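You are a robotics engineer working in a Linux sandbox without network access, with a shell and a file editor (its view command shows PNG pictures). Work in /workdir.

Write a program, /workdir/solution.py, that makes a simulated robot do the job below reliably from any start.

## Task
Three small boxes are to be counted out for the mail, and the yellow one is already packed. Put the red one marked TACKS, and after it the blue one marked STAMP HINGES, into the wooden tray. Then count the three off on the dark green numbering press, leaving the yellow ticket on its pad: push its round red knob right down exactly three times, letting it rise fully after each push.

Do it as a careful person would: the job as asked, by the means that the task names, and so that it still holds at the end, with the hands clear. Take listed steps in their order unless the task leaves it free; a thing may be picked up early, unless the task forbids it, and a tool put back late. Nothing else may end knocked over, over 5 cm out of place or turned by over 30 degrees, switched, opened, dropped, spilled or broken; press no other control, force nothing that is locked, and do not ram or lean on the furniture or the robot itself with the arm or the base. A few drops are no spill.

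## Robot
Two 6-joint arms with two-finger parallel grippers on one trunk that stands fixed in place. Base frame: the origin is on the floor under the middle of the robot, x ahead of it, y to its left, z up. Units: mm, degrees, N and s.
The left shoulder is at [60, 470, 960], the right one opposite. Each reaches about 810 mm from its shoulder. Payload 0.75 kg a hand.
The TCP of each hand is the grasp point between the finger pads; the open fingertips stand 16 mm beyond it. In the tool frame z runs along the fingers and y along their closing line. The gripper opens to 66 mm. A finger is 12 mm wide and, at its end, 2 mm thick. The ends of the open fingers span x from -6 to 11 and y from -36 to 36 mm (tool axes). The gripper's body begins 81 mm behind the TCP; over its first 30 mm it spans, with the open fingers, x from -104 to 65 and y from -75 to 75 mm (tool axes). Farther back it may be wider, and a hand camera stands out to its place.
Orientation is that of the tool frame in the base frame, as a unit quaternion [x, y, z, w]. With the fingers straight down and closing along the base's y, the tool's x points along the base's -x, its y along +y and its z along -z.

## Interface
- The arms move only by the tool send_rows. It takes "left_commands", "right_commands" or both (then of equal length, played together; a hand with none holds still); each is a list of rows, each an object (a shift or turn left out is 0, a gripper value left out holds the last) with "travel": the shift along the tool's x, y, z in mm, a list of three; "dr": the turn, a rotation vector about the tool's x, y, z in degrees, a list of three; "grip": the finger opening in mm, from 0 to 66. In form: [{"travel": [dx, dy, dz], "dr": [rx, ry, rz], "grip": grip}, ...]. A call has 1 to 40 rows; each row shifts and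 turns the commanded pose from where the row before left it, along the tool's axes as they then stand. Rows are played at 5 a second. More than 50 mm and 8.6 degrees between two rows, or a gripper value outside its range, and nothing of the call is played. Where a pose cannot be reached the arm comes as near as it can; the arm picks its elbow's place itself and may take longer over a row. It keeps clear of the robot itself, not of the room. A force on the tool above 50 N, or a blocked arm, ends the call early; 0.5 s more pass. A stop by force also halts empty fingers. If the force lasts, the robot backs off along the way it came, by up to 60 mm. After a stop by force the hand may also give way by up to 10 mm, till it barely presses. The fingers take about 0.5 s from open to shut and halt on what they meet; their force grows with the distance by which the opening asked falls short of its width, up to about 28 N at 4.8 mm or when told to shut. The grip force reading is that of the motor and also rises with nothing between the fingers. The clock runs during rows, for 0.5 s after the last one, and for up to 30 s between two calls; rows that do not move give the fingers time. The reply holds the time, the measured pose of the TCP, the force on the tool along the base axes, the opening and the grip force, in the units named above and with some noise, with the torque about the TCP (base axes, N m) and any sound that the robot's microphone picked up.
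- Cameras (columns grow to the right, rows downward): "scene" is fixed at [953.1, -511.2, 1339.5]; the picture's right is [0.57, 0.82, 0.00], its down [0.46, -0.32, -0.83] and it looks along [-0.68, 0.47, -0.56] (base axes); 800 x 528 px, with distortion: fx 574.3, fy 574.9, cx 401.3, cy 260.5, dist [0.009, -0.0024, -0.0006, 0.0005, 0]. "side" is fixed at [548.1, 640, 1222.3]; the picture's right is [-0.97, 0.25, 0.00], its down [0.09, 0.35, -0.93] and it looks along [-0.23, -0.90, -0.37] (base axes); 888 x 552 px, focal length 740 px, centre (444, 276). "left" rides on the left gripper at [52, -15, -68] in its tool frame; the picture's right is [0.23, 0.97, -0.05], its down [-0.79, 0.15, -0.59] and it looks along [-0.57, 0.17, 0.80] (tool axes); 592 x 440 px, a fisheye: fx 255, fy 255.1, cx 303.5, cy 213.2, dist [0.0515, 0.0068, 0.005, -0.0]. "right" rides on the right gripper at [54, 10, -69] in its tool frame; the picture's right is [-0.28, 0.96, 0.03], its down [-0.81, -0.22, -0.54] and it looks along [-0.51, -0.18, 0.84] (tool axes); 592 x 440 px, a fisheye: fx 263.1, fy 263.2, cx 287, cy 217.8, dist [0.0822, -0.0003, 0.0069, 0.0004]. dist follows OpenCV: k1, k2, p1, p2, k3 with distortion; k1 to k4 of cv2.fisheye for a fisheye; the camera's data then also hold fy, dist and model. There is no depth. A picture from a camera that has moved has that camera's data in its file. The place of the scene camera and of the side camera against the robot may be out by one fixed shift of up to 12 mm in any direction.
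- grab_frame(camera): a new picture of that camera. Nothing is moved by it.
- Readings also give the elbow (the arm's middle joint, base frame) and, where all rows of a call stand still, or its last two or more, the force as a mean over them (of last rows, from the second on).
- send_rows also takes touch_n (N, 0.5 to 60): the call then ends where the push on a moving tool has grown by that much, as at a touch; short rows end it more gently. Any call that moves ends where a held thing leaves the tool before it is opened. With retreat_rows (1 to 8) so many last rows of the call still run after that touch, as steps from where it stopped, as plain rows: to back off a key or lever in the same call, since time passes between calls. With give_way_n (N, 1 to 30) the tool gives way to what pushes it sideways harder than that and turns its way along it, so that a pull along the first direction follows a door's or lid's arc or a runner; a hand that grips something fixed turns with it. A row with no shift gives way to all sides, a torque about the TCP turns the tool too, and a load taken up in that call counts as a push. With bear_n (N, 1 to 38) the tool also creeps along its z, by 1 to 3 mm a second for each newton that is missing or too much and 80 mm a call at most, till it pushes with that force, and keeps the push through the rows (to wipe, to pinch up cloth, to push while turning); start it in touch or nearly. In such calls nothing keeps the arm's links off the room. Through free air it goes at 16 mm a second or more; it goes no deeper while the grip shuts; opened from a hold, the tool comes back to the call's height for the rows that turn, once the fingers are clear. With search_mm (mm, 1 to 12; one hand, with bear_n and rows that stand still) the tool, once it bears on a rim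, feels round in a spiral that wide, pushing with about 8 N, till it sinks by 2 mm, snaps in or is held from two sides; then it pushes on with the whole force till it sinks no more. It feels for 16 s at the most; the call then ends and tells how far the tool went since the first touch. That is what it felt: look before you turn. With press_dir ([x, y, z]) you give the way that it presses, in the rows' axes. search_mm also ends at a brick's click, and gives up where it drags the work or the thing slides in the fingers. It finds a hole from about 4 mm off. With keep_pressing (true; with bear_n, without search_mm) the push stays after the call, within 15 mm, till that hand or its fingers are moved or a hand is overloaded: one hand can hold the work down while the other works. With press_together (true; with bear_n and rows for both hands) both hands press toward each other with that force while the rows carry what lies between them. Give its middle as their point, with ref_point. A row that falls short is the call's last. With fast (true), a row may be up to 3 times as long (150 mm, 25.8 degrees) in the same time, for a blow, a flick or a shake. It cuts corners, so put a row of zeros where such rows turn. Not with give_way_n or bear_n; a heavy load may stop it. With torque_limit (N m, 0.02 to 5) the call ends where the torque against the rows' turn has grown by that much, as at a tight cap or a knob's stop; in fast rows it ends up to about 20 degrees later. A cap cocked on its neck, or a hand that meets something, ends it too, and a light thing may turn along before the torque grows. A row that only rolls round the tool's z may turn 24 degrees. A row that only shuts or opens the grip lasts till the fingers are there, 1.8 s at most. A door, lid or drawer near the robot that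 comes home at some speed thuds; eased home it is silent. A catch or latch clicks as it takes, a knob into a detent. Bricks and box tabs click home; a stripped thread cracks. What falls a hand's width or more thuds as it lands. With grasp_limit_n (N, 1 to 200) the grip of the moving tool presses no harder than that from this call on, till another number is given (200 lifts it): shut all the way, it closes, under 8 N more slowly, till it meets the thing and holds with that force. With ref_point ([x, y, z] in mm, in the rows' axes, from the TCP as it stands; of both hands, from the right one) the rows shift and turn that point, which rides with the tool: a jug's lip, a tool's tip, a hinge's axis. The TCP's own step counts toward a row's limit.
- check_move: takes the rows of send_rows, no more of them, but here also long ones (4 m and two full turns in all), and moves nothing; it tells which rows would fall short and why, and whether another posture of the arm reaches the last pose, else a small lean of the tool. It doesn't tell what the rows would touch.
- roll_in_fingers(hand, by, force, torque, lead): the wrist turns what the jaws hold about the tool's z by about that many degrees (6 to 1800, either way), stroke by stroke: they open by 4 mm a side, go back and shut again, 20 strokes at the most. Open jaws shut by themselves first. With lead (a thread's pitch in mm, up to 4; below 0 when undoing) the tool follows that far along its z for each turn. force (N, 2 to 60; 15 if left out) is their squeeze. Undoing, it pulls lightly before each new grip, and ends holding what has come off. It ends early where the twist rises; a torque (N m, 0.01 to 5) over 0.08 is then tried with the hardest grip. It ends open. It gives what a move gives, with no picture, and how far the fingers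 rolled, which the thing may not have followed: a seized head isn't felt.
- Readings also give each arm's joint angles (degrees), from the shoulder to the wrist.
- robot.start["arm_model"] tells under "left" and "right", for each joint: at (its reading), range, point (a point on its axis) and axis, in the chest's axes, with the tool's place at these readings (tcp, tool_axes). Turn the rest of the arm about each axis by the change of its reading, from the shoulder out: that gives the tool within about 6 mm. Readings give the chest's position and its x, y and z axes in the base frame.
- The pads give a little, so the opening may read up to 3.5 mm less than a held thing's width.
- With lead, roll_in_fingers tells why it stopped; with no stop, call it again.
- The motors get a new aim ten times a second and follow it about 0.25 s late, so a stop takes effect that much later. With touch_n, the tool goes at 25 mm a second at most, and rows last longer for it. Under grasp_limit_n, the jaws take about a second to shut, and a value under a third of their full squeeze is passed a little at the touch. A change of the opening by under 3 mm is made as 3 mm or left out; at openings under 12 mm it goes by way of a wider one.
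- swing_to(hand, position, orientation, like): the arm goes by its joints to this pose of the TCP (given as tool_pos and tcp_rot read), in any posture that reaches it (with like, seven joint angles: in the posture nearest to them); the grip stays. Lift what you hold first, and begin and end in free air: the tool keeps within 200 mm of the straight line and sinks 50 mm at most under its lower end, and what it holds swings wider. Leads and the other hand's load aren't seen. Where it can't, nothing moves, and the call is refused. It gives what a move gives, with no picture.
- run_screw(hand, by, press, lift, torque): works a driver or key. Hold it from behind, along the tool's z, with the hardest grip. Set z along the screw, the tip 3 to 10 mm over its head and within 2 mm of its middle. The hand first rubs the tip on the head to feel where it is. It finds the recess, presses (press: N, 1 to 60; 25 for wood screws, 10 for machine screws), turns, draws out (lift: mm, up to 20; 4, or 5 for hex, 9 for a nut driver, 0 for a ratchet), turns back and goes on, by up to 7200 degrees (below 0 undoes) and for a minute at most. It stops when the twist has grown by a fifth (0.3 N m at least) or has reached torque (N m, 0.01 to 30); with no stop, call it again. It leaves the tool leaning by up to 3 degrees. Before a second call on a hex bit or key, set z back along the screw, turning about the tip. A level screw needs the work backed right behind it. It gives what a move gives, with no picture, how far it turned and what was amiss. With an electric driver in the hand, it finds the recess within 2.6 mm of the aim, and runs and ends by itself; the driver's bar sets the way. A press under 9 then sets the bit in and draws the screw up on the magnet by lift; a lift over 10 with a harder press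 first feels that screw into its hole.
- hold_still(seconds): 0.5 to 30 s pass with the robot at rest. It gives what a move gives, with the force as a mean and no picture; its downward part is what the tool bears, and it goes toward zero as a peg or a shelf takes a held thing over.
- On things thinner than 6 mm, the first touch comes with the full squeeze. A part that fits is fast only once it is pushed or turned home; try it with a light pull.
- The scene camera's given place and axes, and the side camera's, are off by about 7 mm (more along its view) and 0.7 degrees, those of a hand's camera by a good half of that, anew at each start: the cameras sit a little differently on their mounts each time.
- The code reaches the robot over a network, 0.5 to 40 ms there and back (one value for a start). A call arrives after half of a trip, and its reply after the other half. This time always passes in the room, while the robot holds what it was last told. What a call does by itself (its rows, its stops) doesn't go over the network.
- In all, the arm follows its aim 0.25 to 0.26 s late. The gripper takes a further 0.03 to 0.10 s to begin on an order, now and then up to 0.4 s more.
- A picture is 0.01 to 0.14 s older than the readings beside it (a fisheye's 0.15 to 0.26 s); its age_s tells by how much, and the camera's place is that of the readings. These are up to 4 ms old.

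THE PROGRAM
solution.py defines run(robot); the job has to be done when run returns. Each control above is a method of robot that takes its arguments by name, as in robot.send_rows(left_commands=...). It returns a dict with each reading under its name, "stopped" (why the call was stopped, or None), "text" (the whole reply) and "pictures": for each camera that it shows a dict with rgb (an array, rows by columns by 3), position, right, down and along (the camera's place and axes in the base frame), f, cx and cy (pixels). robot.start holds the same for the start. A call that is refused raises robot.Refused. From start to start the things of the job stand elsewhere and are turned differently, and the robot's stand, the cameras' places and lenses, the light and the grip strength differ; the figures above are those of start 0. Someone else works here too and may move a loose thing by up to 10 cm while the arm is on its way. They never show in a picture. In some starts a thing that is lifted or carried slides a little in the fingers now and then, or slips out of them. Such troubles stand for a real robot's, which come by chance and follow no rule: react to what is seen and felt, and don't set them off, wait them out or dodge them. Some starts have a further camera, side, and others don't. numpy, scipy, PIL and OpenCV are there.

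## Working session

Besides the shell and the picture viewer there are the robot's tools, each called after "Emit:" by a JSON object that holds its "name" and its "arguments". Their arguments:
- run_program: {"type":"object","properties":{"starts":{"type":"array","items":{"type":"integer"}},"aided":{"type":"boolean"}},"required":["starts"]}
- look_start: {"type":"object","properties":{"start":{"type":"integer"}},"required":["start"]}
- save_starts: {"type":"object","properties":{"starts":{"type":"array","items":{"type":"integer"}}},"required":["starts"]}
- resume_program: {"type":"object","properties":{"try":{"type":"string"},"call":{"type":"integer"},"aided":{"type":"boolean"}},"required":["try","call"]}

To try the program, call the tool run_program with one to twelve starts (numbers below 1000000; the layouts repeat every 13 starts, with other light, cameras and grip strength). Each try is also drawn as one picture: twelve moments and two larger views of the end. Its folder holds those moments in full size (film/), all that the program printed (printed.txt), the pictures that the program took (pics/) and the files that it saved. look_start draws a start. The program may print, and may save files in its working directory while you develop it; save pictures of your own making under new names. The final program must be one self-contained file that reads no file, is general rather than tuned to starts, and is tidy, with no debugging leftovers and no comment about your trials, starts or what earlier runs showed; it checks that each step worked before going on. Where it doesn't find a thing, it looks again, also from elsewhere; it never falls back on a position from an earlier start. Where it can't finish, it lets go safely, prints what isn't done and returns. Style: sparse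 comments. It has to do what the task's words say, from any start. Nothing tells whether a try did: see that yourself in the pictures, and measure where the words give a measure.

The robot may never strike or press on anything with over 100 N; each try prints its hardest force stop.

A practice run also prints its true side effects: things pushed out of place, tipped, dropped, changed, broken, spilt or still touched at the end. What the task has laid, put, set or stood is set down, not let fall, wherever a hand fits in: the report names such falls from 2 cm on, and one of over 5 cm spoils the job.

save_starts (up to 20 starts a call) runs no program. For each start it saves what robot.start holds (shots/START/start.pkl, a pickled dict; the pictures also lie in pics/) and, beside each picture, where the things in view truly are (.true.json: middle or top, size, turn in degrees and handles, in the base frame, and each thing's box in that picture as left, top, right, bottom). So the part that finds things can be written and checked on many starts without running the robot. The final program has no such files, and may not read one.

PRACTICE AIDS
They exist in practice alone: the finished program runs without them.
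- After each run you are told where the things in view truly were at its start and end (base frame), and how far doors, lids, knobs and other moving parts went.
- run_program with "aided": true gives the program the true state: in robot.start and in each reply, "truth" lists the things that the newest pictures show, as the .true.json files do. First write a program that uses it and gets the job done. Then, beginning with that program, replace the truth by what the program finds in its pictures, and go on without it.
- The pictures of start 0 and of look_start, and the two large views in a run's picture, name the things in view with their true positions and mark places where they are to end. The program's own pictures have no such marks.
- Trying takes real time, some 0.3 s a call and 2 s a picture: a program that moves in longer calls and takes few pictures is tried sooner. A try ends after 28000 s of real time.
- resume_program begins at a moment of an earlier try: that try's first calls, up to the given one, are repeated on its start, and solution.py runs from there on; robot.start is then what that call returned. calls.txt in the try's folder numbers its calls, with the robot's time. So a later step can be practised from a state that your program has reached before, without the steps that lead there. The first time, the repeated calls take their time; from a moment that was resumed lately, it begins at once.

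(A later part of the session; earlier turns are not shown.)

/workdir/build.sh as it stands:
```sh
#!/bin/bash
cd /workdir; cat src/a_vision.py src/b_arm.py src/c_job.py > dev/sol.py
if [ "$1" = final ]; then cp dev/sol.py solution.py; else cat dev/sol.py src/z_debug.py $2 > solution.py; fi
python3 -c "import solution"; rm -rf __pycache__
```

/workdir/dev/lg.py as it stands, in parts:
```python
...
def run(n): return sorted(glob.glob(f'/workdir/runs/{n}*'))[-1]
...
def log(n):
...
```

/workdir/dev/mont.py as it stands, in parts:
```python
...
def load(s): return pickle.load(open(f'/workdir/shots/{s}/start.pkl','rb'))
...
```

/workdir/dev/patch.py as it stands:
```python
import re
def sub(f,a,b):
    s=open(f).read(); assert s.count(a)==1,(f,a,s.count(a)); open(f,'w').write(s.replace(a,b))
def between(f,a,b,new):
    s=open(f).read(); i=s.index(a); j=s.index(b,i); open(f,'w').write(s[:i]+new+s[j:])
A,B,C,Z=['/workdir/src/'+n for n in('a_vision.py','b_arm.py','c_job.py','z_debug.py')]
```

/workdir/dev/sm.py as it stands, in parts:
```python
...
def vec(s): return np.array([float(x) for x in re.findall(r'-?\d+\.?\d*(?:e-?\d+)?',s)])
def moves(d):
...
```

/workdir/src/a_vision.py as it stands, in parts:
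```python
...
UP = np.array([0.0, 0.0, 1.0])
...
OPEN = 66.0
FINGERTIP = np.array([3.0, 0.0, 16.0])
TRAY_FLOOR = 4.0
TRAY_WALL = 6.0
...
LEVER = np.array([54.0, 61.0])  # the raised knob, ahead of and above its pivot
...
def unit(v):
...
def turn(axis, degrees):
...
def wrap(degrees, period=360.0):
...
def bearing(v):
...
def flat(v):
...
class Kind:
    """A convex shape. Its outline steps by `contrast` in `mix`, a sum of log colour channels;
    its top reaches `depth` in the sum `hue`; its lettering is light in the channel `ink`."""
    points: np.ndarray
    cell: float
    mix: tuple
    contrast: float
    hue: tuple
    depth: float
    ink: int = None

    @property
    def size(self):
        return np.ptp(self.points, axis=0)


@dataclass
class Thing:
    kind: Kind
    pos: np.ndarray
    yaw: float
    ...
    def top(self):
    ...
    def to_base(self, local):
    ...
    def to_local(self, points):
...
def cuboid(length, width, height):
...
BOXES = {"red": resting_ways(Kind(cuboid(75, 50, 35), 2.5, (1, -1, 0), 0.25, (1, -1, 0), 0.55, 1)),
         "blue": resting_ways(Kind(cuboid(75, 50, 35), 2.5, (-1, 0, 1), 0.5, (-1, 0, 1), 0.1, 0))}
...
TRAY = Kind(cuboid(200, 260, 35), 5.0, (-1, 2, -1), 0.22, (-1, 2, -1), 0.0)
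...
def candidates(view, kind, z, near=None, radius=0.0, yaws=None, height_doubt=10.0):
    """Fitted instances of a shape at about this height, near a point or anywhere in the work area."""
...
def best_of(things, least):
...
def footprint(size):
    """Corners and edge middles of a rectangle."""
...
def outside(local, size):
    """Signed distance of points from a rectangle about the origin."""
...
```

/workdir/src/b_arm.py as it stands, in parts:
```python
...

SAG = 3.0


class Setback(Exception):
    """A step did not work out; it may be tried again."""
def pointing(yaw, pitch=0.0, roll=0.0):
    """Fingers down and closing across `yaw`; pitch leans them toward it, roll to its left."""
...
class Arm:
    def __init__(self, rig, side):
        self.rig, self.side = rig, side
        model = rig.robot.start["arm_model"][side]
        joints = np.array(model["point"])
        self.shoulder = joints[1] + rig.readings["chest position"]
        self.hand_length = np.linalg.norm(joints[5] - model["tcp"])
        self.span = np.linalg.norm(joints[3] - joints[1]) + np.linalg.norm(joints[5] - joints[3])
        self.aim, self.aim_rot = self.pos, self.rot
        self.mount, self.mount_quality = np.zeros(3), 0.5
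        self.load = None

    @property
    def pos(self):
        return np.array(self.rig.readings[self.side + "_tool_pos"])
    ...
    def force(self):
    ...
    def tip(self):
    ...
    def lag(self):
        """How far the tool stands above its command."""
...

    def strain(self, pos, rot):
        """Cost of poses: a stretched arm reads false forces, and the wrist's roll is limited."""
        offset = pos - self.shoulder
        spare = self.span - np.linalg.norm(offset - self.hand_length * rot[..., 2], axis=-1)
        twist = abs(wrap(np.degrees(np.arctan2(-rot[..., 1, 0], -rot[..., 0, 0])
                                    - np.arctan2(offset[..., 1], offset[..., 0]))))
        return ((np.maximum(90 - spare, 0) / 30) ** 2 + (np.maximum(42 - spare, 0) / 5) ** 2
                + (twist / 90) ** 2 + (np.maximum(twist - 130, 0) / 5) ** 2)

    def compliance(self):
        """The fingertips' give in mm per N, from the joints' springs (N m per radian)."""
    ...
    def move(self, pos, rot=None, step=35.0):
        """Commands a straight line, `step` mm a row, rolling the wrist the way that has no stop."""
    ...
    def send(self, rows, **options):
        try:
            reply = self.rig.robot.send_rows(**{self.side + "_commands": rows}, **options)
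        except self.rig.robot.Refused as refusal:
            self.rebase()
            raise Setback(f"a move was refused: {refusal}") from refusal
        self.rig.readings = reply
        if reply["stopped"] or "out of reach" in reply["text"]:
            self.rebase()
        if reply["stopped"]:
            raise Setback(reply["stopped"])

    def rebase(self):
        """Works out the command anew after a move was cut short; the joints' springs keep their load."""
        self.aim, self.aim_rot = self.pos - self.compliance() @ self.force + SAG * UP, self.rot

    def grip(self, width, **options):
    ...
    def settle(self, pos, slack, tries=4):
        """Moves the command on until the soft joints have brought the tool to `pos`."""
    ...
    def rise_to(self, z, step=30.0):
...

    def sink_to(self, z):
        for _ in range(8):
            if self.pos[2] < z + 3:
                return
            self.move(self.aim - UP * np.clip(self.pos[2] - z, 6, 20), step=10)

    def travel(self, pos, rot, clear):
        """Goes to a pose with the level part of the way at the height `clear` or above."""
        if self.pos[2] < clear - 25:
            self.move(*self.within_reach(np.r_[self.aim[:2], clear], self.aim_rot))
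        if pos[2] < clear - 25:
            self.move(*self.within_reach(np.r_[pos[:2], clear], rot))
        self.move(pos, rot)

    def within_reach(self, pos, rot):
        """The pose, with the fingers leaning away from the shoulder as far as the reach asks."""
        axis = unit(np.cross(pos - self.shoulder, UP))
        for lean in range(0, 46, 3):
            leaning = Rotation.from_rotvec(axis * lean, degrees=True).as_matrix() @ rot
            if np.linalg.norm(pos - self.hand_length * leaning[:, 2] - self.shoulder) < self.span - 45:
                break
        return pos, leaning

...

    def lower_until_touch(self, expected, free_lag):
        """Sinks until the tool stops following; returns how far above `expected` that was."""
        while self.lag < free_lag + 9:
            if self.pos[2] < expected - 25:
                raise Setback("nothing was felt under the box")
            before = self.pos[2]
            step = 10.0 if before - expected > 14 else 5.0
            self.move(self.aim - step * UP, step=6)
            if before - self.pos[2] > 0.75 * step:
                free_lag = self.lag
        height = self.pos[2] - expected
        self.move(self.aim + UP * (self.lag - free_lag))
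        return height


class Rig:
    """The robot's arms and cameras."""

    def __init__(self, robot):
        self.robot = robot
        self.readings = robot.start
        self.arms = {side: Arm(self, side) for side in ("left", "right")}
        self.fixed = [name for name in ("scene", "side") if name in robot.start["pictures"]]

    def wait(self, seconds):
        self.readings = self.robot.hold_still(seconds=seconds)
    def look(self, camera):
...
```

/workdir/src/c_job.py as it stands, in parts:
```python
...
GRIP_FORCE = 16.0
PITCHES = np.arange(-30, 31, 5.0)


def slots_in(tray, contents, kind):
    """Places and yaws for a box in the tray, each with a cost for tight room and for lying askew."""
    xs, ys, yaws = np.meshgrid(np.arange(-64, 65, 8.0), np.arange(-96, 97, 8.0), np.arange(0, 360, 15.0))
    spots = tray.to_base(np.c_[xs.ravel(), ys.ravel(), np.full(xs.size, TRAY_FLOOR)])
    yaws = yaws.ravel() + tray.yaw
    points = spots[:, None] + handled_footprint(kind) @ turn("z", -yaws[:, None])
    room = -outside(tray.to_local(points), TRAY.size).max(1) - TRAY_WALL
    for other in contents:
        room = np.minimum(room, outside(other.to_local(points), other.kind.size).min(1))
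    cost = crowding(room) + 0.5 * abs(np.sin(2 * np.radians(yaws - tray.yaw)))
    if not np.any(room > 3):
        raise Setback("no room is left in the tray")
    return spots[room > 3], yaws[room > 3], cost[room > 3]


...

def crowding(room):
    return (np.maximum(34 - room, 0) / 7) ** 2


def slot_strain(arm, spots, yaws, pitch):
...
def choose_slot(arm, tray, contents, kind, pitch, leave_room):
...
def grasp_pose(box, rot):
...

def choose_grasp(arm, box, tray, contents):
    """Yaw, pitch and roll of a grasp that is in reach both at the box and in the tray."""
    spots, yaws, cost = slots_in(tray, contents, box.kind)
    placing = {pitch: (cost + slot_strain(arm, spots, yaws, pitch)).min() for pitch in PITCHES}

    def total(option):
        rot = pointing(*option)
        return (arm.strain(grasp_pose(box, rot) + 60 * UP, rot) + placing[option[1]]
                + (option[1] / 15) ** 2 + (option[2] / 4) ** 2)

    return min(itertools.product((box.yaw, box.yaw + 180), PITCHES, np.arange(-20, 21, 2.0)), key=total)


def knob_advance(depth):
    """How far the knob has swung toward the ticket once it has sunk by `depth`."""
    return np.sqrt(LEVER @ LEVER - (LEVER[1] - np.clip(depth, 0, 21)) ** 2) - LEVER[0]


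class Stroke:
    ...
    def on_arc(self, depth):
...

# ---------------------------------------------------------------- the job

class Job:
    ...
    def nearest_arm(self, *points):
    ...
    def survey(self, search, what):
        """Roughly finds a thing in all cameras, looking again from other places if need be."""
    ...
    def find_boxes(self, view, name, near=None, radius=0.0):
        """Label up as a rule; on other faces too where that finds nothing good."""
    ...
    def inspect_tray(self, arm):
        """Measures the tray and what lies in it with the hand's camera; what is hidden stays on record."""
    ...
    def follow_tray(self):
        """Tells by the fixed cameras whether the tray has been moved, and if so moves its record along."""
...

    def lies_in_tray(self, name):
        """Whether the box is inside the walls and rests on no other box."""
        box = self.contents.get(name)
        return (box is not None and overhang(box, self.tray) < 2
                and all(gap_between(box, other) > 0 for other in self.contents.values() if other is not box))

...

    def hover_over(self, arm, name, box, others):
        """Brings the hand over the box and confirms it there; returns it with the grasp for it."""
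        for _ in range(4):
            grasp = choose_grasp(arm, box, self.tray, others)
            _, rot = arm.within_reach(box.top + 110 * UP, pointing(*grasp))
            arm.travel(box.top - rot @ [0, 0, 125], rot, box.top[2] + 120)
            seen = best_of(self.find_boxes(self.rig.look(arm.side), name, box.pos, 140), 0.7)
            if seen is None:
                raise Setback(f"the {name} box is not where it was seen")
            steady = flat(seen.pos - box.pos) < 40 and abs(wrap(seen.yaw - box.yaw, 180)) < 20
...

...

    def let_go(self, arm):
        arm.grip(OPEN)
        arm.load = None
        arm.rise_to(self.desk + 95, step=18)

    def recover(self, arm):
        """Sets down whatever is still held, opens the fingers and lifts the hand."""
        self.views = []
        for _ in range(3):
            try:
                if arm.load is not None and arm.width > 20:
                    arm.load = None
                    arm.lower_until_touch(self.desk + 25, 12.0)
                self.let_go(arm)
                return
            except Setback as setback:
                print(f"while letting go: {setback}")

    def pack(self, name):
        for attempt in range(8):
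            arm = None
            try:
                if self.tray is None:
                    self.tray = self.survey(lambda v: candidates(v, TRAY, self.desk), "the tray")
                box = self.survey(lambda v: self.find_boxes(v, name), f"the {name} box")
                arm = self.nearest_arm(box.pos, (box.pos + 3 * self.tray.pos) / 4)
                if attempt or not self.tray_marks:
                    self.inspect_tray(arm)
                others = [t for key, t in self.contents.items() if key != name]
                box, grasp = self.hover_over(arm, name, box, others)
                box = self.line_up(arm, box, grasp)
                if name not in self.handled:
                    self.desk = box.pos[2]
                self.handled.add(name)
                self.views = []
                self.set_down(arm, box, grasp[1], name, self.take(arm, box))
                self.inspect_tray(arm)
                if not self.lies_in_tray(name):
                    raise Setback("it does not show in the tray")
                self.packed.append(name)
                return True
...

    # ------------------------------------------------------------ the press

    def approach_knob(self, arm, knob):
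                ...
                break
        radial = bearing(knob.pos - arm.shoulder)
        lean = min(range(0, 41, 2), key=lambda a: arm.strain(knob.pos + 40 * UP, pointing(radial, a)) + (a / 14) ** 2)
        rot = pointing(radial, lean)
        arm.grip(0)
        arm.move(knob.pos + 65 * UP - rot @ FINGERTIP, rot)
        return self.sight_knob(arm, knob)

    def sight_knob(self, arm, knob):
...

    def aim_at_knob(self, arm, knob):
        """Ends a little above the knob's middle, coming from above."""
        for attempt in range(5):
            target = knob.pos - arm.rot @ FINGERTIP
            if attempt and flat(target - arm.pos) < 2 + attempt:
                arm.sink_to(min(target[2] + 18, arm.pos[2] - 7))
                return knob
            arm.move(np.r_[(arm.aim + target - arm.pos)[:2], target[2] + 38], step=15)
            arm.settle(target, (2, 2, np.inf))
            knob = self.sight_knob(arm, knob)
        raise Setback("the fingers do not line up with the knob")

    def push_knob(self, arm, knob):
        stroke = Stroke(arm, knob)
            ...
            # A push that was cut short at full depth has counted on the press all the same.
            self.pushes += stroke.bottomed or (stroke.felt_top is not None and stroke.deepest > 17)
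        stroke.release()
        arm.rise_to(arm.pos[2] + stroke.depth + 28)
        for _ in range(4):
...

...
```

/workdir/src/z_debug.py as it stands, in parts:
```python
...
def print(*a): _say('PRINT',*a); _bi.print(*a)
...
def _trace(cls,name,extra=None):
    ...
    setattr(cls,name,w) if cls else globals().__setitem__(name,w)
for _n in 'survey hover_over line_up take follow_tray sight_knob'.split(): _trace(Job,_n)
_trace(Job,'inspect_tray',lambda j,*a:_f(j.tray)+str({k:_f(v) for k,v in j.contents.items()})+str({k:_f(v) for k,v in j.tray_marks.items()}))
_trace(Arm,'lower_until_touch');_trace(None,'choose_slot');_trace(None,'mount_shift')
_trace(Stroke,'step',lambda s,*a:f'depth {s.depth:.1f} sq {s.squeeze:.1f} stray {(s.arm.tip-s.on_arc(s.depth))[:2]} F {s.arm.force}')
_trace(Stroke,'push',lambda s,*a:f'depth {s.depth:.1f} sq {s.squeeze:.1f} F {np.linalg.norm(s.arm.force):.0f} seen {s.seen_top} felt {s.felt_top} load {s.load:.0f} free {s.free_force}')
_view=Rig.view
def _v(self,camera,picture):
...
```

```bash
cd /workdir && cat > dev/st.py <<'E'
import sys,re; sys.path.insert(0,'/workdir/dev')
from sm import *
d=sorted(glob.glob(f'/workdir/runs/{sys.argv[1]}'))[-1]; want=int(sys.argv[2]); n=0; ins=False
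for l in moves(d):
    if isinstance(l,dict): last=l; continue
    if l.startswith('# step'):
        if not ins: n+=1; ins=True
        m=re.match(r'# step (\S+) depth (\S+) sq (\S+) stray \[(.*?)\] F',l)
        if n==want: print(m[1],'d',m[2],'sq',round(float(m[3])),'st',*vec(m[4]),'F',*last['F'].round().astype(int),'k',*(last['knob'][:3] if last['knob'] is not None else []))
    elif not l.startswith('# push'): ins=False
E
python3 dev/st.py 008_start2 3; echo; python3 dev/st.py 008_start6 2
```

```text
15.6 d -1.7 sq -11 st -2.9 1.0 F 16 -11 5 k -0.0 536.0 176.0
-0.2 d -1.9 sq -5 st -4.7 -3.6 F 18 -8 9 k -0.0 534.0 171.0
0.6 d -1.3 sq -1 st -3.5 -2.6 F -14 9 4 k -0.0 534.0 171.0
1.1 d -0.1 sq 3 st -0.4 -1.8 F 7 -5 12 k -0.0 534.0 171.0
0.1 d 0.1 sq 8 st 1.1 0.6 F 13 -5 17 k -0.0 534.0 171.0
-0.1 d 0.0 sq 13 st 1.0 0.4 F 12 -5 20 k -0.0 534.0 171.0
1.4 d 1.4 sq 16 st 1.1 0.6 F 12 -5 21 k 1.3 534.0 171.0
2.1 d 3.5 sq 19 st 0.9 0.3 F 14 -6 22 k 3.6 534.0 171.0
3.5 d 7.0 sq 21 st 1.2 -0.1 F 13 -3 25 k 7.2 534.0 171.0
2.9 d 9.9 sq 23 st 1.3 -0.3 F 12 -4 26 k 9.9 534.0 171.0
3.1 d 13.0 sq 25 st 1.4 -0.3 F 10 -2 28 k 12.5 534.0 171.0
3.6 d 16.6 sq 26 st 1.4 -0.5 F 11 -2 29 k 15.8 534.0 171.0
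1.3 d 17.9 sq 30 st 1.7 -0.5 F 12 0 34 k 16.8 535.0 171.0
-0.0 d 17.9 sq 35 st 1.8 -0.9 F 11 -2 38 k 16.8 535.0 170.0
0.1 d 18.0 sq 40 st 2.7 -3.5 F 10 -2 40 k 16.8 536.0 168.0
-0.0 d 18.0 sq 45 st 2.7 -3.5 F 14 -5 44 k 16.8 536.0 168.0
-2.8 d 15.2 sq 38 st 2.2 -3.3 F -13 14 26 k 14.7 536.0 168.0
-3.9 d 11.3 sq 32 st 1.7 -2.7 F -7 9 21 k 11.3 536.0 168.0
-4.8 d 6.5 sq 26 st 1.1 -0.3 F -9 10 19 k 5.9 536.0 168.0
-4.1 d 2.4 sq 20 st 1.1 0.4 F -12 10 16 k 1.5 536.0 168.0
-1.5 d 0.9 sq 12 st 1.2 0.6 F -10 10 12 k -0.0 536.0 168.0
0.5 d 1.4 sq 2 st 0.5 2.1 F -12 11 3 k -0.0 536.0 168.0
-2.5 d -1.1 sq -6 st -3.8 0.0 F -17 13 -1 k -0.0 536.0 168.0
-4.2 d -5.3 sq -12 st -4.0 0.2 F -14 9 -3 k -0.0 536.0 168.0

16.5 d -0.9 sq -12 st -5.3 4.1 F 12 -9 3 k 2.0 477.0 200.0
5.2 d 4.3 sq -12 st -6.9 0.9 F 9 -5 0 k 6.7 477.0 200.0
-0.3 d 4.0 sq -6 st -7.4 -0.1 F -7 2 5 k 6.6 477.0 200.0
-0.8 d 3.3 sq -1 st -2.7 -0.5 F -14 7 7 k 5.9 483.0 200.0
3.2 d 6.5 sq 1 st 0.6 -0.7 F 4 -4 9 k 8.8 486.0 199.0
8.4 d 14.9 sq -2 st 1.6 -0.2 F 8 -5 6 k 15.7 486.0 199.0
1.6 d 16.5 sq 1 st 1.7 -0.2 F 16 -8 11 k 16.8 486.0 199.0
0.0 d 16.6 sq 6 st 1.8 -0.2 F 14 -6 16 k 16.8 486.0 199.0
0.1 d 16.7 sq 11 st 2.0 -0.2 F 13 -6 20 k 16.8 486.0 199.0
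0.1 d 16.8 sq 16 st 2.1 -0.2 F 13 -5 27 k 16.8 486.0 199.0
-0.2 d 16.6 sq 6 st 1.7 -0.2 F -8 7 10 k 16.8 486.0 199.0
-2.9 d 13.7 sq -1 st -1.6 0.2 F -11 9 3 k 14.4 485.0 199.0
-7.2 d 6.5 sq -4 st -4.3 -0.2 F -10 6 1 k 8.1 485.0 199.0
-9.6 d -3.1 sq -4 st -0.2 1.0 F -15 9 1 k -0.0 485.0 199.0
-0.6 d -3.7 sq -14 st -3.9 1.7 F -4 3 -4 k -0.0 485.0 199.0
-6.2 d -9.9 sq -18 st -3.3 1.4 F -5 3 -7 k -0.0 485.0 199.0
```

```bash
cd /workdir && cat > dev/fz.py <<'E'
import sys,re; sys.path.insert(0,'/workdir/dev')
from sm import *
for d in sorted(glob.glob(f'/workdir/runs/{sys.argv[1]}*')):
    seq=[]
    for l in moves(d):
        if isinstance(l,dict): seq.append(l); continue
        if l.startswith('# take'): print(d[-2:],'take',[(round(m['F'][2]),round(m['err'][2])) for m in seq],seq[-1]['g'],seq[-1]['spare'])
        if l.startswith('# lower'): print('   low',' '.join(f"{m['pos'][2]-seq[-1]['pos'][2]:.0f}:{m['F'][2]:.0f}" for m in seq),seq[-1]['g'],seq[-1]['spare'],l.split()[2])
        seq=[]
E
python3 dev/fz.py 008; grep -E "^# (survey|hover|line_up|choose_slot|lower|inspect)|PRINT" runs/008_start2/trace.txt | sed 's/{.scene.*//' | cut -c1-330 | tail -13
```

```text
t1 take [(7, 5), (8, 5), (8, 5), (6, 5)] 48.5 272.0
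   low 62:5 54:6 42:6 35:5 23:5 14:6 8:5 2:6 1:10 0:14 -0:16 0:2 48.5 69.0 -0.6
t1 take [(5, 8), (6, 8), (5, 7), (5, 6)] 48.8 75.0
   low 64:3 57:5 48:5 39:6 28:5 18:6 8:6 5:7 3:9 0:12 -0:14 0:2 48.5 41.0 5.3
t2 take [(7, 6), (7, 6), (6, 6), (6, 5)] 48.8 300.0
   low 60:4 52:4 43:3 32:5 24:5 13:4 9:6 2:4 2:12 0:15 -0:22 0:8 48.8 104.0 -1.5
t2 take [(5, 7), (5, 5), (5, 6), (6, 4)] 48.8 72.0
   low 20:4 11:5 3:5 -0:15 -1:25 0:9 0.0 73.0 25.5
t2 take [(5, 9), (6, 9), (6, 9), (4, 7)] 48.8 72.0
   low 69:4 62:5 53:5 42:5 32:5 21:4 13:5 8:5 2:5 1:9 0:18 0:22 0:8 48.8 112.0 -1.0
t3 take [(6, 3), (7, 4), (6, 5), (6, 4)] 48.5 303.0
   low 59:3 50:4 41:5 31:6 21:6 12:4 6:5 2:4 1:9 0:16 0:20 0:5 48.5 121.0 0.0
t3 take [(4, 1), (5, 2), (4, 5), (6, 4)] 48.5 79.0
   low 63:-1 61:4 54:5 44:6 35:6 25:5 14:6 3:5 2:9 1:15 0:18 0:3 48.5 126.0 1.1
t4 take [(7, 3), (6, 4), (6, 4), (6, 4)] 48.6 219.0
   low 61:5 54:6 44:6 34:4 23:6 13:5 8:4 3:5 2:9 1:15 0:18 0:6 48.6 113.0 -1.3
t4 take [(6, 6), (5, 5), (5, 5), (5, 3)] 48.6 138.0
   low 68:5 59:4 49:5 40:6 29:6 19:6 9:5 4:5 1:7 0:12 0:17 0:6 48.6 101.0 -0.8
t5 take [(5, -11), (4, -12), (4, -4), (4, -4)] 53.5 10.0
   low 0:24 0:26 0:30 0:19 48.5 85.0 -11.6
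t5 take [(5, -3), (5, -4), (5, -3), (5, -4)] 48.8 88.0
   low 64:-3 63:-0 60:4 51:4 40:4 31:4 21:4 16:4 10:4 5:4 1:6 0:10 -0:17 0:9 48.8 87.0 -9.1
t5 take [(6, -3), (5, -2), (6, -2), (5, -5)] 48.8 151.0
   low 62:3 53:4 43:4 33:4 23:4 13:3 9:4 4:6 1:10 1:15 -0:18 0:7 49.0 66.0 0.5
t6 take [(5, 4), (5, 4), (5, 5), (5, 5)] 48.6 200.0
   low 55:4 47:3 38:4 29:5 19:5 9:3 3:5 1:9 1:13 -0:17 0:7 48.6 80.0 1.0
t6 take [(7, 5), (5, 4), (6, 5), (5, 4)] 48.5 356.0
   low 52:3 43:4 36:5 26:5 14:4 4:5 2:6 -0:9 -0:13 0:4 48.6 62.0 3.6
# hover_over (<[ 600.5 -436.2  724.5] yaw 94.3 s 1.00 tilt [-2.9 -1. ] h 35 pic 28>,(274.9,0.0,2.0)) 
# line_up <[ 600.5 -436.7  723.2] yaw 94.7 s 0.99 tilt [-2.6 -0.2] h 35 pic 29> 
PRINT blue box: stopped in row 6 (right hand): the held thing left the tool; the commanded pose is now the measured one
# lower_until_touch 25.5 
# survey <[ 590.1 -449.3  720.5] yaw 95.6 s 0.99 tilt [-2.1 -0.2] h 35 pic 33> 
# inspect_tray None <[ 423.1 -120.9  722.6] yaw 14.2 s 0.94 tilt [-1.1 -3.2] h 35 pic 34>{'yellow': '<[444.7 -12.5 728.3] yaw 13.9 s 0.89 tilt [ 0. -0.] h 35 pic 34>', 'red': '<[ 462.1 -162.6  722.3] yaw 28.3 s 0.99 tilt [0. 0.] h 35 pic 34>'}
# hover_over (<[ 597.8 -440.3  725. ] yaw 95.3 s 1.00 tilt [-2.  -0.5] h 35 pic 37>,(275.6,0.0,0.0)) 
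# line_up <[ 596.3 -438.   723.1] yaw 95.6 s 1.00 tilt [-2.8 -0.5] h 35 pic 38> 
# choose_slot ([ 386.2 -105.5  726.6],14.2) 
# lower_until_touch -1.0 
# inspect_tray None <[ 423.7 -119.8  723. ] yaw 14.2 s 0.97 tilt [-1.3 -3. ] h 35 pic 41>{'yellow': '<[445.2  -8.1 727.1] yaw 15.0 s 0.88 tilt [ 0. -0.] h 35 pic 41>', 'red': '<[ 462.7 -161.6  722.8] yaw 28.3 s 0.97 tilt [0. 0.] h 35 pic 41>', 'blue': '<[394.2 -99.3 724.1] yaw 13.1 s 1.00 tilt [ 0. -0.] h 35 pic 41>'}
# survey <[476.1 146.6 855.5] yaw 31.3 s 0.85 tilt [-0. -0.] h 23 pic 44> 
PRINT Done: both boxes packed and the knob pushed three times.
```

```bash
cd /workdir && cat > /tmp/a.py <<'E'
import sys; sys.path.insert(0,'dev')
from lg import *
from sm import moves
from mont import load
np.set_printoptions(precision=2)
class R: pass
for s in range(1,7):
  n=f'008_start{s}'; X=[];Y=[]
  st=load(s); rig=R(); rig.robot=R(); rig.robot.start=st; rig.readings=st
  arms={k:S.Arm(rig,k) for k in('left','right')}
  for l in moves(run(n)):
    if isinstance(l,dict): last=l; continue
    if 'PRINT' in l and ('left the tool' in l) or (s==5 and l.startswith('pic 21')): break
    if l.startswith('pic') and l.endswith('right') and int(l.split()[1])>3 and last['side']=='r':
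        rig.readings=log(n)[int(l.split()[1])]['read']; a=arms['right']
        F=a.force; M=np.array(rig.readings['right_moment'])*1000
        ac=S.unit(np.cross(S.UP,a.wrist-a.shoulder))
        cols=[np.cross(ax,a.pos-p)*(ax@(np.cross(a.pos-p,F)+M))/1000 for ax,p in((S.UP,a.shoulder),(ac,a.shoulder),(ac,a.elbow),(ac,a.wrist))]
        X.append(np.c_[np.array(cols).T,np.eye(3)]);Y.append(a.pos-(last['pos']-last['err']))
        if s==5 and len(X)<7: print(F,M/1000,Y[-1])
  X=np.vstack(X);Y=np.concatenate(Y); c=np.linalg.lstsq(X,Y,rcond=None)[0]
  print(s,len(Y)//3,'K',1/c[:4],'bias',c[4:],'rms',(Y-X@c).reshape(-1,3).std(0))
E
python3 /tmp/a.py
```

```text
1 10 K [ 350.34  121.73 -151.68   78.93] bias [-0.73 -0.55 -2.16] rms [2.77 3.03 3.58]
2 11 K [  57.02   97.91 -164.16   73.82] bias [-1.05 -0.01 -1.63] rms [3.15 1.94 3.74]
3 11 K [ 276.96  123.77 -278.42  118.68] bias [-0.66 -0.6  -2.89] rms [2.26 2.19 4.25]
4 14 K [ 161.7   104.8  -216.82   86.07] bias [-0.51  0.29 -2.79] rms [2.74 1.26 2.1 ]
[-11.5 -11.3  -3.8] [-0.14  0.35 -0.04] [-1.1 -3.8  1.4]
[-16.3  -4.3   1.9] [-0.1   0.29  0.12] [-0.4 -0.5  4. ]
[-23.5  -7.5   1.9] [ 0.17 -0.36 -0.1 ] [ 0.8 -0.3  3.5]
[-0.6  0.1 -8.1] [ 0.18 -0.35 -0.11] [ -4.4  -1.3 -26.3]
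[ 0.6 -0.5 -7.1] [ 0.32 -0.22  0.02] [  1.6  -0.5 -17.7]
[2.7 1.  5.4] [-0.14  0.39 -0.2 ] [1.3 1.  5.7]
5 10 K [-1129.55   125.53  -162.23   284.99] bias [-1.92 -0.48 -1.84] rms [2.68 2.97 4.59]
6 11 K [ 197.44   82.29 -144.61   66.89] bias [-0.48 -0.29 -2.61] rms [2.87 1.76 3.53]
```

```bash
cd /workdir && cat > /tmp/e.py <<'E'
import sys; sys.path.insert(0,'/workdir/dev')
from patch import *
sub(B,'self.pos - self.compliance() @ self.force + SAG * UP, self.rot','self.pos + UP * (SAG - self.compliance()[2, 2] * self.force[2]), self.rot')
sub(B,'SAG = 3.0\n','SAG = 4.0\nTOUCH_FORCE = 6.0\n')
sub(B,'''        self.load = None

''','''        self.load = None
        self.sinking_forces = [5.0]

''')
between(B,'    @property\n    def lag(','    def strain(','''    @property
    def thrust(self):
        """How hard the tool bears down, beyond the friction that it reads when it sinks freely."""
        return self.force[2] - np.median(self.sinking_forces[-5:])

    def spare_reach(self, pos, rot):
        return self.span - np.linalg.norm(pos - self.hand_length * rot[..., 2] - self.shoulder, axis=-1)

''')
sub(B,'''        offset = pos - self.shoulder
        spare = self.span - np.linalg.norm(offset - self.hand_length * rot[..., 2], axis=-1)
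''','''        offset, spare = pos - self.shoulder, self.spare_reach(pos, rot)
''')
sub(B,'''            if np.linalg.norm(pos - self.hand_length * leaning[:, 2] - self.shoulder) < self.span - 45:''','''            if self.spare_reach(pos, leaning) > 45:''')
sub(B,'''        if reply["stopped"]:
            raise''','''        if reply["stopped"]:
            self.rig.wait(1.0)
            raise''')
between(B,'    def sink_to(','    def travel(','''    def sink_to(self, z):
        """Comes down through free air, and notes the friction that shows in the force meanwhile."""
        for _ in range(8):
            self.move(self.aim - UP * np.clip(self.pos[2] - z, 6, 25), step=13)
            if self.pos[2] < z + 3:
                self.sinking_forces.append(self.force[2])
                return
        raise Setback("the hand does not come down")

''')
between(B,'    def lower_until_touch(','\n\nclass Rig','''    def fingertip_pose(self, point):
        """An orientation in which shut fingers reach the point without stretching the arm."""
        options = [pointing(bearing(point - self.shoulder), lean) for lean in range(0, 47, 2)]
        return min(options, key=lambda rot: self.strain(point, rot) + 35 * (1 + rot[2, 2]))

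    def lower_until_touch(self, expected):
        """Sinks until something bears the tool; returns how far above `expected` that was."""
        for _ in range(40):
            if self.thrust > TOUCH_FORCE:
                return self.pos[2] - expected
            height = self.pos[2] - expected
            if height < -25:
                break
            self.move(self.aim - UP * (10.0 if height > 14 else 4.0), step=6)
            if height > 40 and self.pos[2] - expected < height - 8:
                self.sinking_forces.append(self.force[2])
        raise Setback("nothing was felt underneath")
''')

between(C,'def slots_in(','def crowding(','''def clearance(points, tray, others, within):
    """Least distance of each set of points from other boxes and from the tray's walls, within them or without."""
    edge = outside(tray.to_local(points), TRAY.size)
    room = -edge - TRAY_WALL if within else edge
    for other in others:
        room = np.minimum(room, outside(other.to_local(points), other.kind.size))
    return room.min(-1)


def slots_in(tray, contents, kind):
    """Places and yaws for a box in the tray, each with a cost for tight room and for lying askew."""
    xs, ys, yaws = np.meshgrid(np.arange(-64, 65, 8.0), np.arange(-96, 97, 8.0), np.arange(0, 360, 15.0))
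    spots = tray.to_base(np.c_[xs.ravel(), ys.ravel(), np.full(xs.size, TRAY_FLOOR)])
    yaws = yaws.ravel() + tray.yaw
    room = clearance(spots[:, None] + handled_footprint(kind) @ turn("z", -yaws[:, None]), tray, contents, True)
    cost = crowding(room) + 0.5 * abs(np.sin(2 * np.radians(yaws - tray.yaw)))
    if not np.any(room > 3):
        raise Setback("no room is left in the tray")
    return spots[room > 3], yaws[room > 3], cost[room > 3]


def finger_footprint(kind):
    return footprint([24, kind.size[1] + 20, 0])


def handled_footprint(kind):
    return np.r_[footprint(kind.size), finger_footprint(kind)]


''')
between(C,'def choose_grasp(','def knob_advance(','''def grasp_strains(arm, box):
    """The cost of each of GRASPS at a box."""
    rots = turn("z", box.yaw) @ GRASP_ROTATIONS
    return arm.strain(grasp_pose(box, rots) + 60 * UP, rots) + (GRASPS[:, 1] / 15) ** 2 + (GRASPS[:, 2] / 4) ** 2


def choose_grasp(arm, box, tray, contents):
    """Yaw, pitch and roll of a grasp that is in reach both at the box and in the tray."""
    spots, yaws, cost = slots_in(tray, contents, box.kind)
    placing = {pitch: (cost + slot_strain(arm, spots, yaws, pitch)).min() for pitch in set(GRASPS[:, 1])}
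    return GRASPS[np.argmin(grasp_strains(arm, box) + [placing[pitch] for pitch in GRASPS[:, 1]])] + [box.yaw, 0, 0]


def room_around(box, local, tray, others):
    return clearance(box.to_base(local), tray, others, outside(tray.to_local(box.pos), TRAY.size) < -TRAY_WALL / 2)


def is_awkward(arm, box, tray, others):
    return room_around(box, finger_footprint(box.kind), tray, others) < 2 or grasp_strains(arm, box).min() > 35


def choose_shift(arm, box, tray, others):
    """A short slide that brings an awkward box into reach, with room for the fingers."""
    body, fingers = footprint(box.kind.size), finger_footprint(box.kind)
    least = min(room_around(box, body, tray, others), 10)

    def cost(local):
        way = min(room_around(box, body + part * local, tray, others) for part in (0.3, 0.6, 1.0))
        return (flat(local) / 15 + max(least - way, 0) ** 2 + crowding(room_around(box, fingers + local, tray, others))
                + grasp_strains(arm, replace(box, pos=box.to_base(local))).min() / 2)

    return turn("z", box.yaw) @ min((turn("z", angle) @ [length, 0, 0] for length in (20, 35, 50, 70, 90)
                                     for angle in range(0, 360, 15)), key=cost)


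''')
sub(C,'PITCHES = np.arange(-30, 31, 5.0)\n','''GRASPS = np.array(list(itertools.product((0.0, 180.0), range(-30, 31, 5), range(-20, 21, 2))))
GRASP_ROTATIONS = np.array([pointing(*grasp) for grasp in GRASPS])
''')
between(C,'def knob_advance(','# ---------------------------------------------------------------- the job','''def knob_path(knob, depth):
    """Where the knob's top is once it has sunk by `depth`; above it the path runs on as a slope."""
    advance = np.sqrt(LEVER @ LEVER - (LEVER[1] - np.clip(depth, 0, 21)) ** 2) - LEVER[0] + 0.4 * min(depth, 0)
    return knob.to_base([-advance, 0, -depth])


class Stroke:
    """One push of the knob with shut fingers, which start above it on its path.

    The press stands loose, so the fingertips follow the lever's arc, and the command is
    set off sideways by as much as the soft arm gives under the push."""

    def __init__(self, arm, knob):
        self.arm = arm
        self.knob = replace(knob, pos=knob.pos + 3 * UP)  # the flat fingertips meet its slanting top early
        self.felt = False
        give = arm.compliance() @ turn("z", knob.yaw) @ [-0.12, 0, -1]
        self.drift = give / -give[2] + UP
        self.free_offset = arm.aim - arm.tip
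        self.deepest = -np.inf
        self.bottomed = False

    @property
    def depth(self):
        return self.knob.pos[2] - self.arm.tip[2]

    @property
    def stray(self):
        return knob_path(self.knob, self.depth) - self.arm.tip

    @property
    def squeeze(self):
        return (self.arm.tip + self.free_offset - self.arm.aim)[2]

    def step(self, down, last_travel):
        """Lowers the command by `down`; returns how far the fingertips sank."""
        arm, before = self.arm, self.depth
        travel = np.clip(last_travel / down, 0, 1) * down
        if down > 0 and before < -10:
            self.free_offset = arm.aim - arm.tip
        aim = knob_path(self.knob, before + travel) + self.free_offset
        if before >= -10:
            easing = unit(arm.force * [1, 1, 0]) * np.clip((np.linalg.norm(arm.force) - 38) / 2, 0, 3)
            aim += max(self.squeeze + down - travel, 0) * self.drift + easing + 0.5 * np.clip(self.stray, -8, 8)
        if down < 0:
            aim += turn("z", self.knob.yaw) @ [4.0, 0, 0]  # the joints' friction turns round
        arm.move(np.r_[aim[:2], arm.aim[2] - down], step=8)
        self.deepest = max(self.deepest, self.depth)
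        return self.depth - before

    def push(self):
        """Goes down until the lever is at its stop: it has sunk its way and more push moves it no farther."""
        arm, travel, moving_thrust = self.arm, 5.0, 0.0
        for _ in range(60):
            down = 3.0 if np.linalg.norm(arm.force) > 40 else 5.0
            travel = self.step(down, down if self.depth < -10 else travel)
            stalled = travel < 0.1 * down
            if not stalled:
                if self.depth < -10:
                    arm.sinking_forces.append(arm.force[2])
                moving_thrust = max(moving_thrust, arm.thrust)
            if not self.felt and arm.thrust > TOUCH_FORCE and self.depth < 3:
                self.knob, self.felt, self.deepest = replace(self.knob, pos=arm.tip), True, 0.0
            if self.depth > 32 or (self.depth > -10 and flat(self.stray) > 20):
                raise Setback("the fingers came off the knob")
            at_limit = np.linalg.norm(arm.force) > 44
            if stalled and self.depth > 14 and (at_limit or arm.thrust > moving_thrust + TOUCH_FORCE):
                self.bottomed = True
                return
            if stalled and at_limit and arm.thrust > 36:
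                break
        raise Setback("the knob does not go down")

    def release(self):
        travel = 0.0
        for _ in range(25):
            if self.depth < -4:
                return
            travel = self.step(-10.0, travel)


''')
between(C,'    def hover_over(','    def let_go(','''    def hover_over(self, arm, name, box):
        """Brings the hand over the box and confirms it there; returns it with the grasp for it."""
        for _ in range(4):
            grasp = choose_grasp(arm, box, self.tray, self.contents_but(name))
            _, rot = arm.within_reach(box.top + 110 * UP, pointing(*grasp))
            arm.travel(box.top - rot @ [0, 0, 125], rot, box.top[2] + 120)
            seen = best_of(self.find_boxes(self.rig.look(arm.side), name, box.pos, 140), 0.7)
            if seen is None:
                raise Setback("it is not where it was seen")
            steady = flat(seen.pos - box.pos) < 40 and abs(wrap(seen.yaw - box.yaw, 180)) < 20
            if steady and seen.kind.size[2] == box.kind.size[2]:
                return seen, grasp
            box = seen
        raise Setback("it keeps changing its place")

    def neighbours(self, name, box):
        """The other boxes that stand as high as this one."""
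        loose = [best_of(self.find_boxes(box.view, key, box.pos, 110), 0.7)
                 for key in BOXES if key != name and key not in self.contents]
        return [t for t in loose + self.contents_but(name) if t and t.top[2] > box.top[2] - 22]

    def sight_box(self, arm, box):
        found = candidates(self.rig.look(arm.side), box.kind, box.pos[2], box.pos, 30,
                           box.yaw + np.arange(-12, 13, 6.0), 15.0)
        seen = best_of(found, 0.65)
        if seen is None or flat(seen.pos - box.pos) > 25:
            raise Setback("it is no longer under the hand")
        return seen

    def slide(self, arm, box, shift):
        """Draws a box along with the shut fingers resting on its top."""
        rot = arm.fingertip_pose(box.top + 40 * UP)
        arm.move(box.top + 65 * UP - rot @ FINGERTIP, rot, step=25)
        box = self.sight_box(arm, box)
        arm.grip(0)
        target = box.top - 8 * unit(shift) - arm.rot @ FINGERTIP
        arm.settle(target, (3, 3, np.inf))
        arm.sink_to(target[2] + 22)
        arm.lower_until_touch(target[2])
        start = arm.pos
        for _ in range(int(flat(shift) / 6) + 5):
            if (arm.pos - start) @ unit(shift) > flat(shift) - 3 or arm.pos[2] < start[2] - 15:
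                break
            arm.move(arm.aim + 6 * unit(shift) + UP * np.clip(arm.thrust - 4, -4, 6))
        self.let_go(arm)

    def line_up(self, arm, box, grasp):
        """Centres the open fingers just above the box, by the hand's own camera."""
        yaw, pitch, roll = grasp
        for attempt in range(6):
            yaw += wrap(box.yaw - yaw, 180)
            rot = pointing(yaw, pitch, roll)
            target = grasp_pose(box, rot) + UP * (46 + 0.6 * abs(roll))
            miss = rot.T @ ((target - arm.pos) * [1, 1, 0])
            skew = wrap(bearing(rot[:, 1]) - bearing(arm.rot[:, 1]))
            if attempt and abs(miss[0]) < 6 and abs(miss[1]) < 1 + attempt and abs(skew) < 2 + attempt:
                return box
            if attempt == 0:
                arm.move(target, rot, step=25)
            elif abs(skew) > 1.5:
                arm.move(arm.aim, turn("z", skew) @ arm.aim_rot)
            arm.settle(target, (2, 2, 20))
            box = self.sight_box(arm, box)
        raise Setback("the fingers do not line up with it")

    def take(self, arm, box):
        """Straddles the box and grips it."""
        arm.sink_to(min(arm.pos[2] - 6, grasp_pose(box, arm.rot)[2] + 45))
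        for _ in range(12):
            miss = grasp_pose(box, arm.rot) - arm.pos
            if miss[2] > -2.5 or arm.thrust > TOUCH_FORCE:
                break
            arm.move(arm.aim + np.r_[0.7 * miss[:2], max(miss[2], -11)], step=10)
        if arm.pos[2] > grasp_pose(box, arm.rot)[2] + 9:
            raise Setback("a finger met something on the way down")
        arm.grip(0, grasp_limit_n=GRIP_FORCE)
        if abs(arm.width - box.kind.size[1] + 1) > 6:
            raise Setback("the fingers did not close on it")
        arm.load = (box.to_base(box.kind.points * [1.1, 1.1, 1]) - arm.pos) @ arm.rot

    def set_down(self, arm, box, pitch, name):
        """Carries the gripped box low over the rim and lets go once the tray's floor bears it."""
        level = turn("z", -bearing(arm.rot[:, 1]) + 90) @ (arm.pos - box.pos) * [1, 0, 1]
        self.contents.pop(name, None)
        obstacles = self.contents_but(name)
        tallest = max([TRAY.size[2]] + [t.kind.size[2] + TRAY_FLOOR for t in obstacles])
        for _ in range(6):
            arm.rise_to(max(self.desk + tallest, box.pos[2]) + level[2] + 20, step=15)
            self.follow_tray()
            spot, yaw = choose_slot(arm, self.tray, obstacles, box.kind, pitch, len(self.packed) + 1 < len(BOXES))
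            target = np.r_[spot[:2], self.desk + TRAY_FLOOR] + turn("z", yaw) @ level
            arm.move(np.r_[target[:2], arm.aim[2]], pointing(yaw, pitch), step=22)
            if not arm.holding:
                raise Setback("it slipped out")
            if self.follow_tray():
                continue
            height = arm.lower_until_touch(target[2])
            if not arm.holding:
                raise Setback("it slipped out")
            if height < 18:
                self.let_go(arm)
                return
            obstacles.append(Thing(replace(box.kind, points=cuboid(1, 1, 1)), spot, yaw))
        raise Setback("it does not come down on the tray's floor")

''')
sub(B,'''    def spare_reach(''','''    @property
    def holding(self):
        return self.load is not None and self.width > 25

    def spare_reach(''')
between(C,'    def let_go(','    # ------------------------------------------------------------ the press','''    def let_go(self, arm):
        """Takes the push off the hand, opens it where it may hold something, and lifts it clear."""
        if arm.thrust > 2:
            arm.move(arm.aim + UP * arm.thrust * arm.compliance()[2, 2])
        if arm.width > 25:
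            arm.grip(OPEN)
        arm.load = None
        arm.rise_to(max(self.desk + 95, min(arm.pos[2] + 40, self.desk + 140)), step=18)
        if arm.width < OPEN - 3:
            arm.grip(OPEN)

    def recover(self, arm):
        """Sets down whatever is still held, opens the fingers and lifts the hand."""
        for attempt in range(3):
            try:
                if arm.holding and attempt == 0:
                    arm.lower_until_touch(self.desk + 25)
                self.let_go(arm)
                return
            except Setback as setback:
                print(f"while letting go: {setback}")

    def pack(self, name):
        slides = 0
        for attempt in range(10):
            arm = None
            try:
                if self.tray is None:
                    self.tray = self.survey(lambda v: candidates(v, TRAY, self.desk), "the tray")
                box = self.survey(lambda v: self.find_boxes(v, name), "it")
                arm = self.nearest_arm(box.pos, (box.pos + 3 * self.tray.pos) / 4)
                self.views = []
                if name in self.handled or not self.tray_marks:
                    self.inspect_tray(arm)
                box, grasp = self.hover_over(arm, name, box)
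                others = self.neighbours(name, box)
                if slides < 3 and is_awkward(arm, box, self.tray, others):
                    slides += 1
                    self.slide(arm, box, choose_shift(arm, box, self.tray, others))
                    continue
                box = self.line_up(arm, box, grasp)
                if name not in self.handled:
                    self.desk = box.pos[2]
                self.handled.add(name)
                self.take(arm, box)
                self.set_down(arm, box, grasp[1], name)
                self.inspect_tray(arm)
                if not self.lies_in_tray(name):
                    raise Setback("it does not lie flat in the tray")
                break
            except Setback as setback:
                print(f"{name} box: {setback}")
                if arm is not None:
                    self.recover(arm)
                if attempt:
                    self.handled.add(name)
        if self.lies_in_tray(name):
            self.packed.append(name)
        return name in self.packed

''')
sub(C,'''    def lies_in_tray(''','''    def contents_but(self, name):
        return [box for key, box in self.contents.items() if key != name]

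    def lies_in_tray(''')
sub(C,'for other in self.contents.values() if other is not box','for other in self.contents_but(name)')
between(C,'        radial = bearing(knob.pos - arm.shoulder)','        arm.grip(0)\n        arm.move(knob','        rot = arm.fingertip_pose(knob_path(knob, -40))\n')
sub(C,'knob.pos + 65 * UP - rot','knob_path(knob, -70) - rot')
between(C,'    def aim_at_knob(','    def push_knob(','''    def aim_at_knob(self, arm, knob):
        """Brings the fingertips to the head of the knob's path."""
        for _ in range(4):
            arm.move(knob_path(knob, -40) - arm.rot @ FINGERTIP, step=15)
            seen = self.sight_knob(arm, knob)
            if flat(seen.pos - knob.pos) < 8:
                return seen
            knob = seen
        raise Setback("the fingers do not line up with the knob")

''')
sub(C,'(stroke.felt_top is not None and stroke.deepest > 17)','(stroke.felt and stroke.deepest > 16)')
sub(C,'arm.pos[2] + stroke.depth + 28','arm.pos[2] + stroke.depth + 35')
sub(Z,"{(s.arm.tip-s.on_arc(s.depth))[:2]}","{-s.stray[:2]}")
sub(Z,"seen {s.seen_top} felt {s.felt_top} load {s.load:.0f} free {s.free_force}","seen {s.k0} felt {s.knob.pos if s.felt else None} load {s.arm.thrust:.0f} free 0")
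sub(Z,"_view=Rig.view","_si=Stroke.__init__\ndef _i(s,a,k): _si(s,a,k); s.k0=s.knob.pos\nStroke.__init__=_i\n_trace(None,'choose_shift');_trace(Job,'slide')\n_view=Rig.view")
sub(Z,"hover_over line_up","hover_over sight_box")
E
python3 /tmp/e.py && ./build.sh
```

```text
(no output)
```

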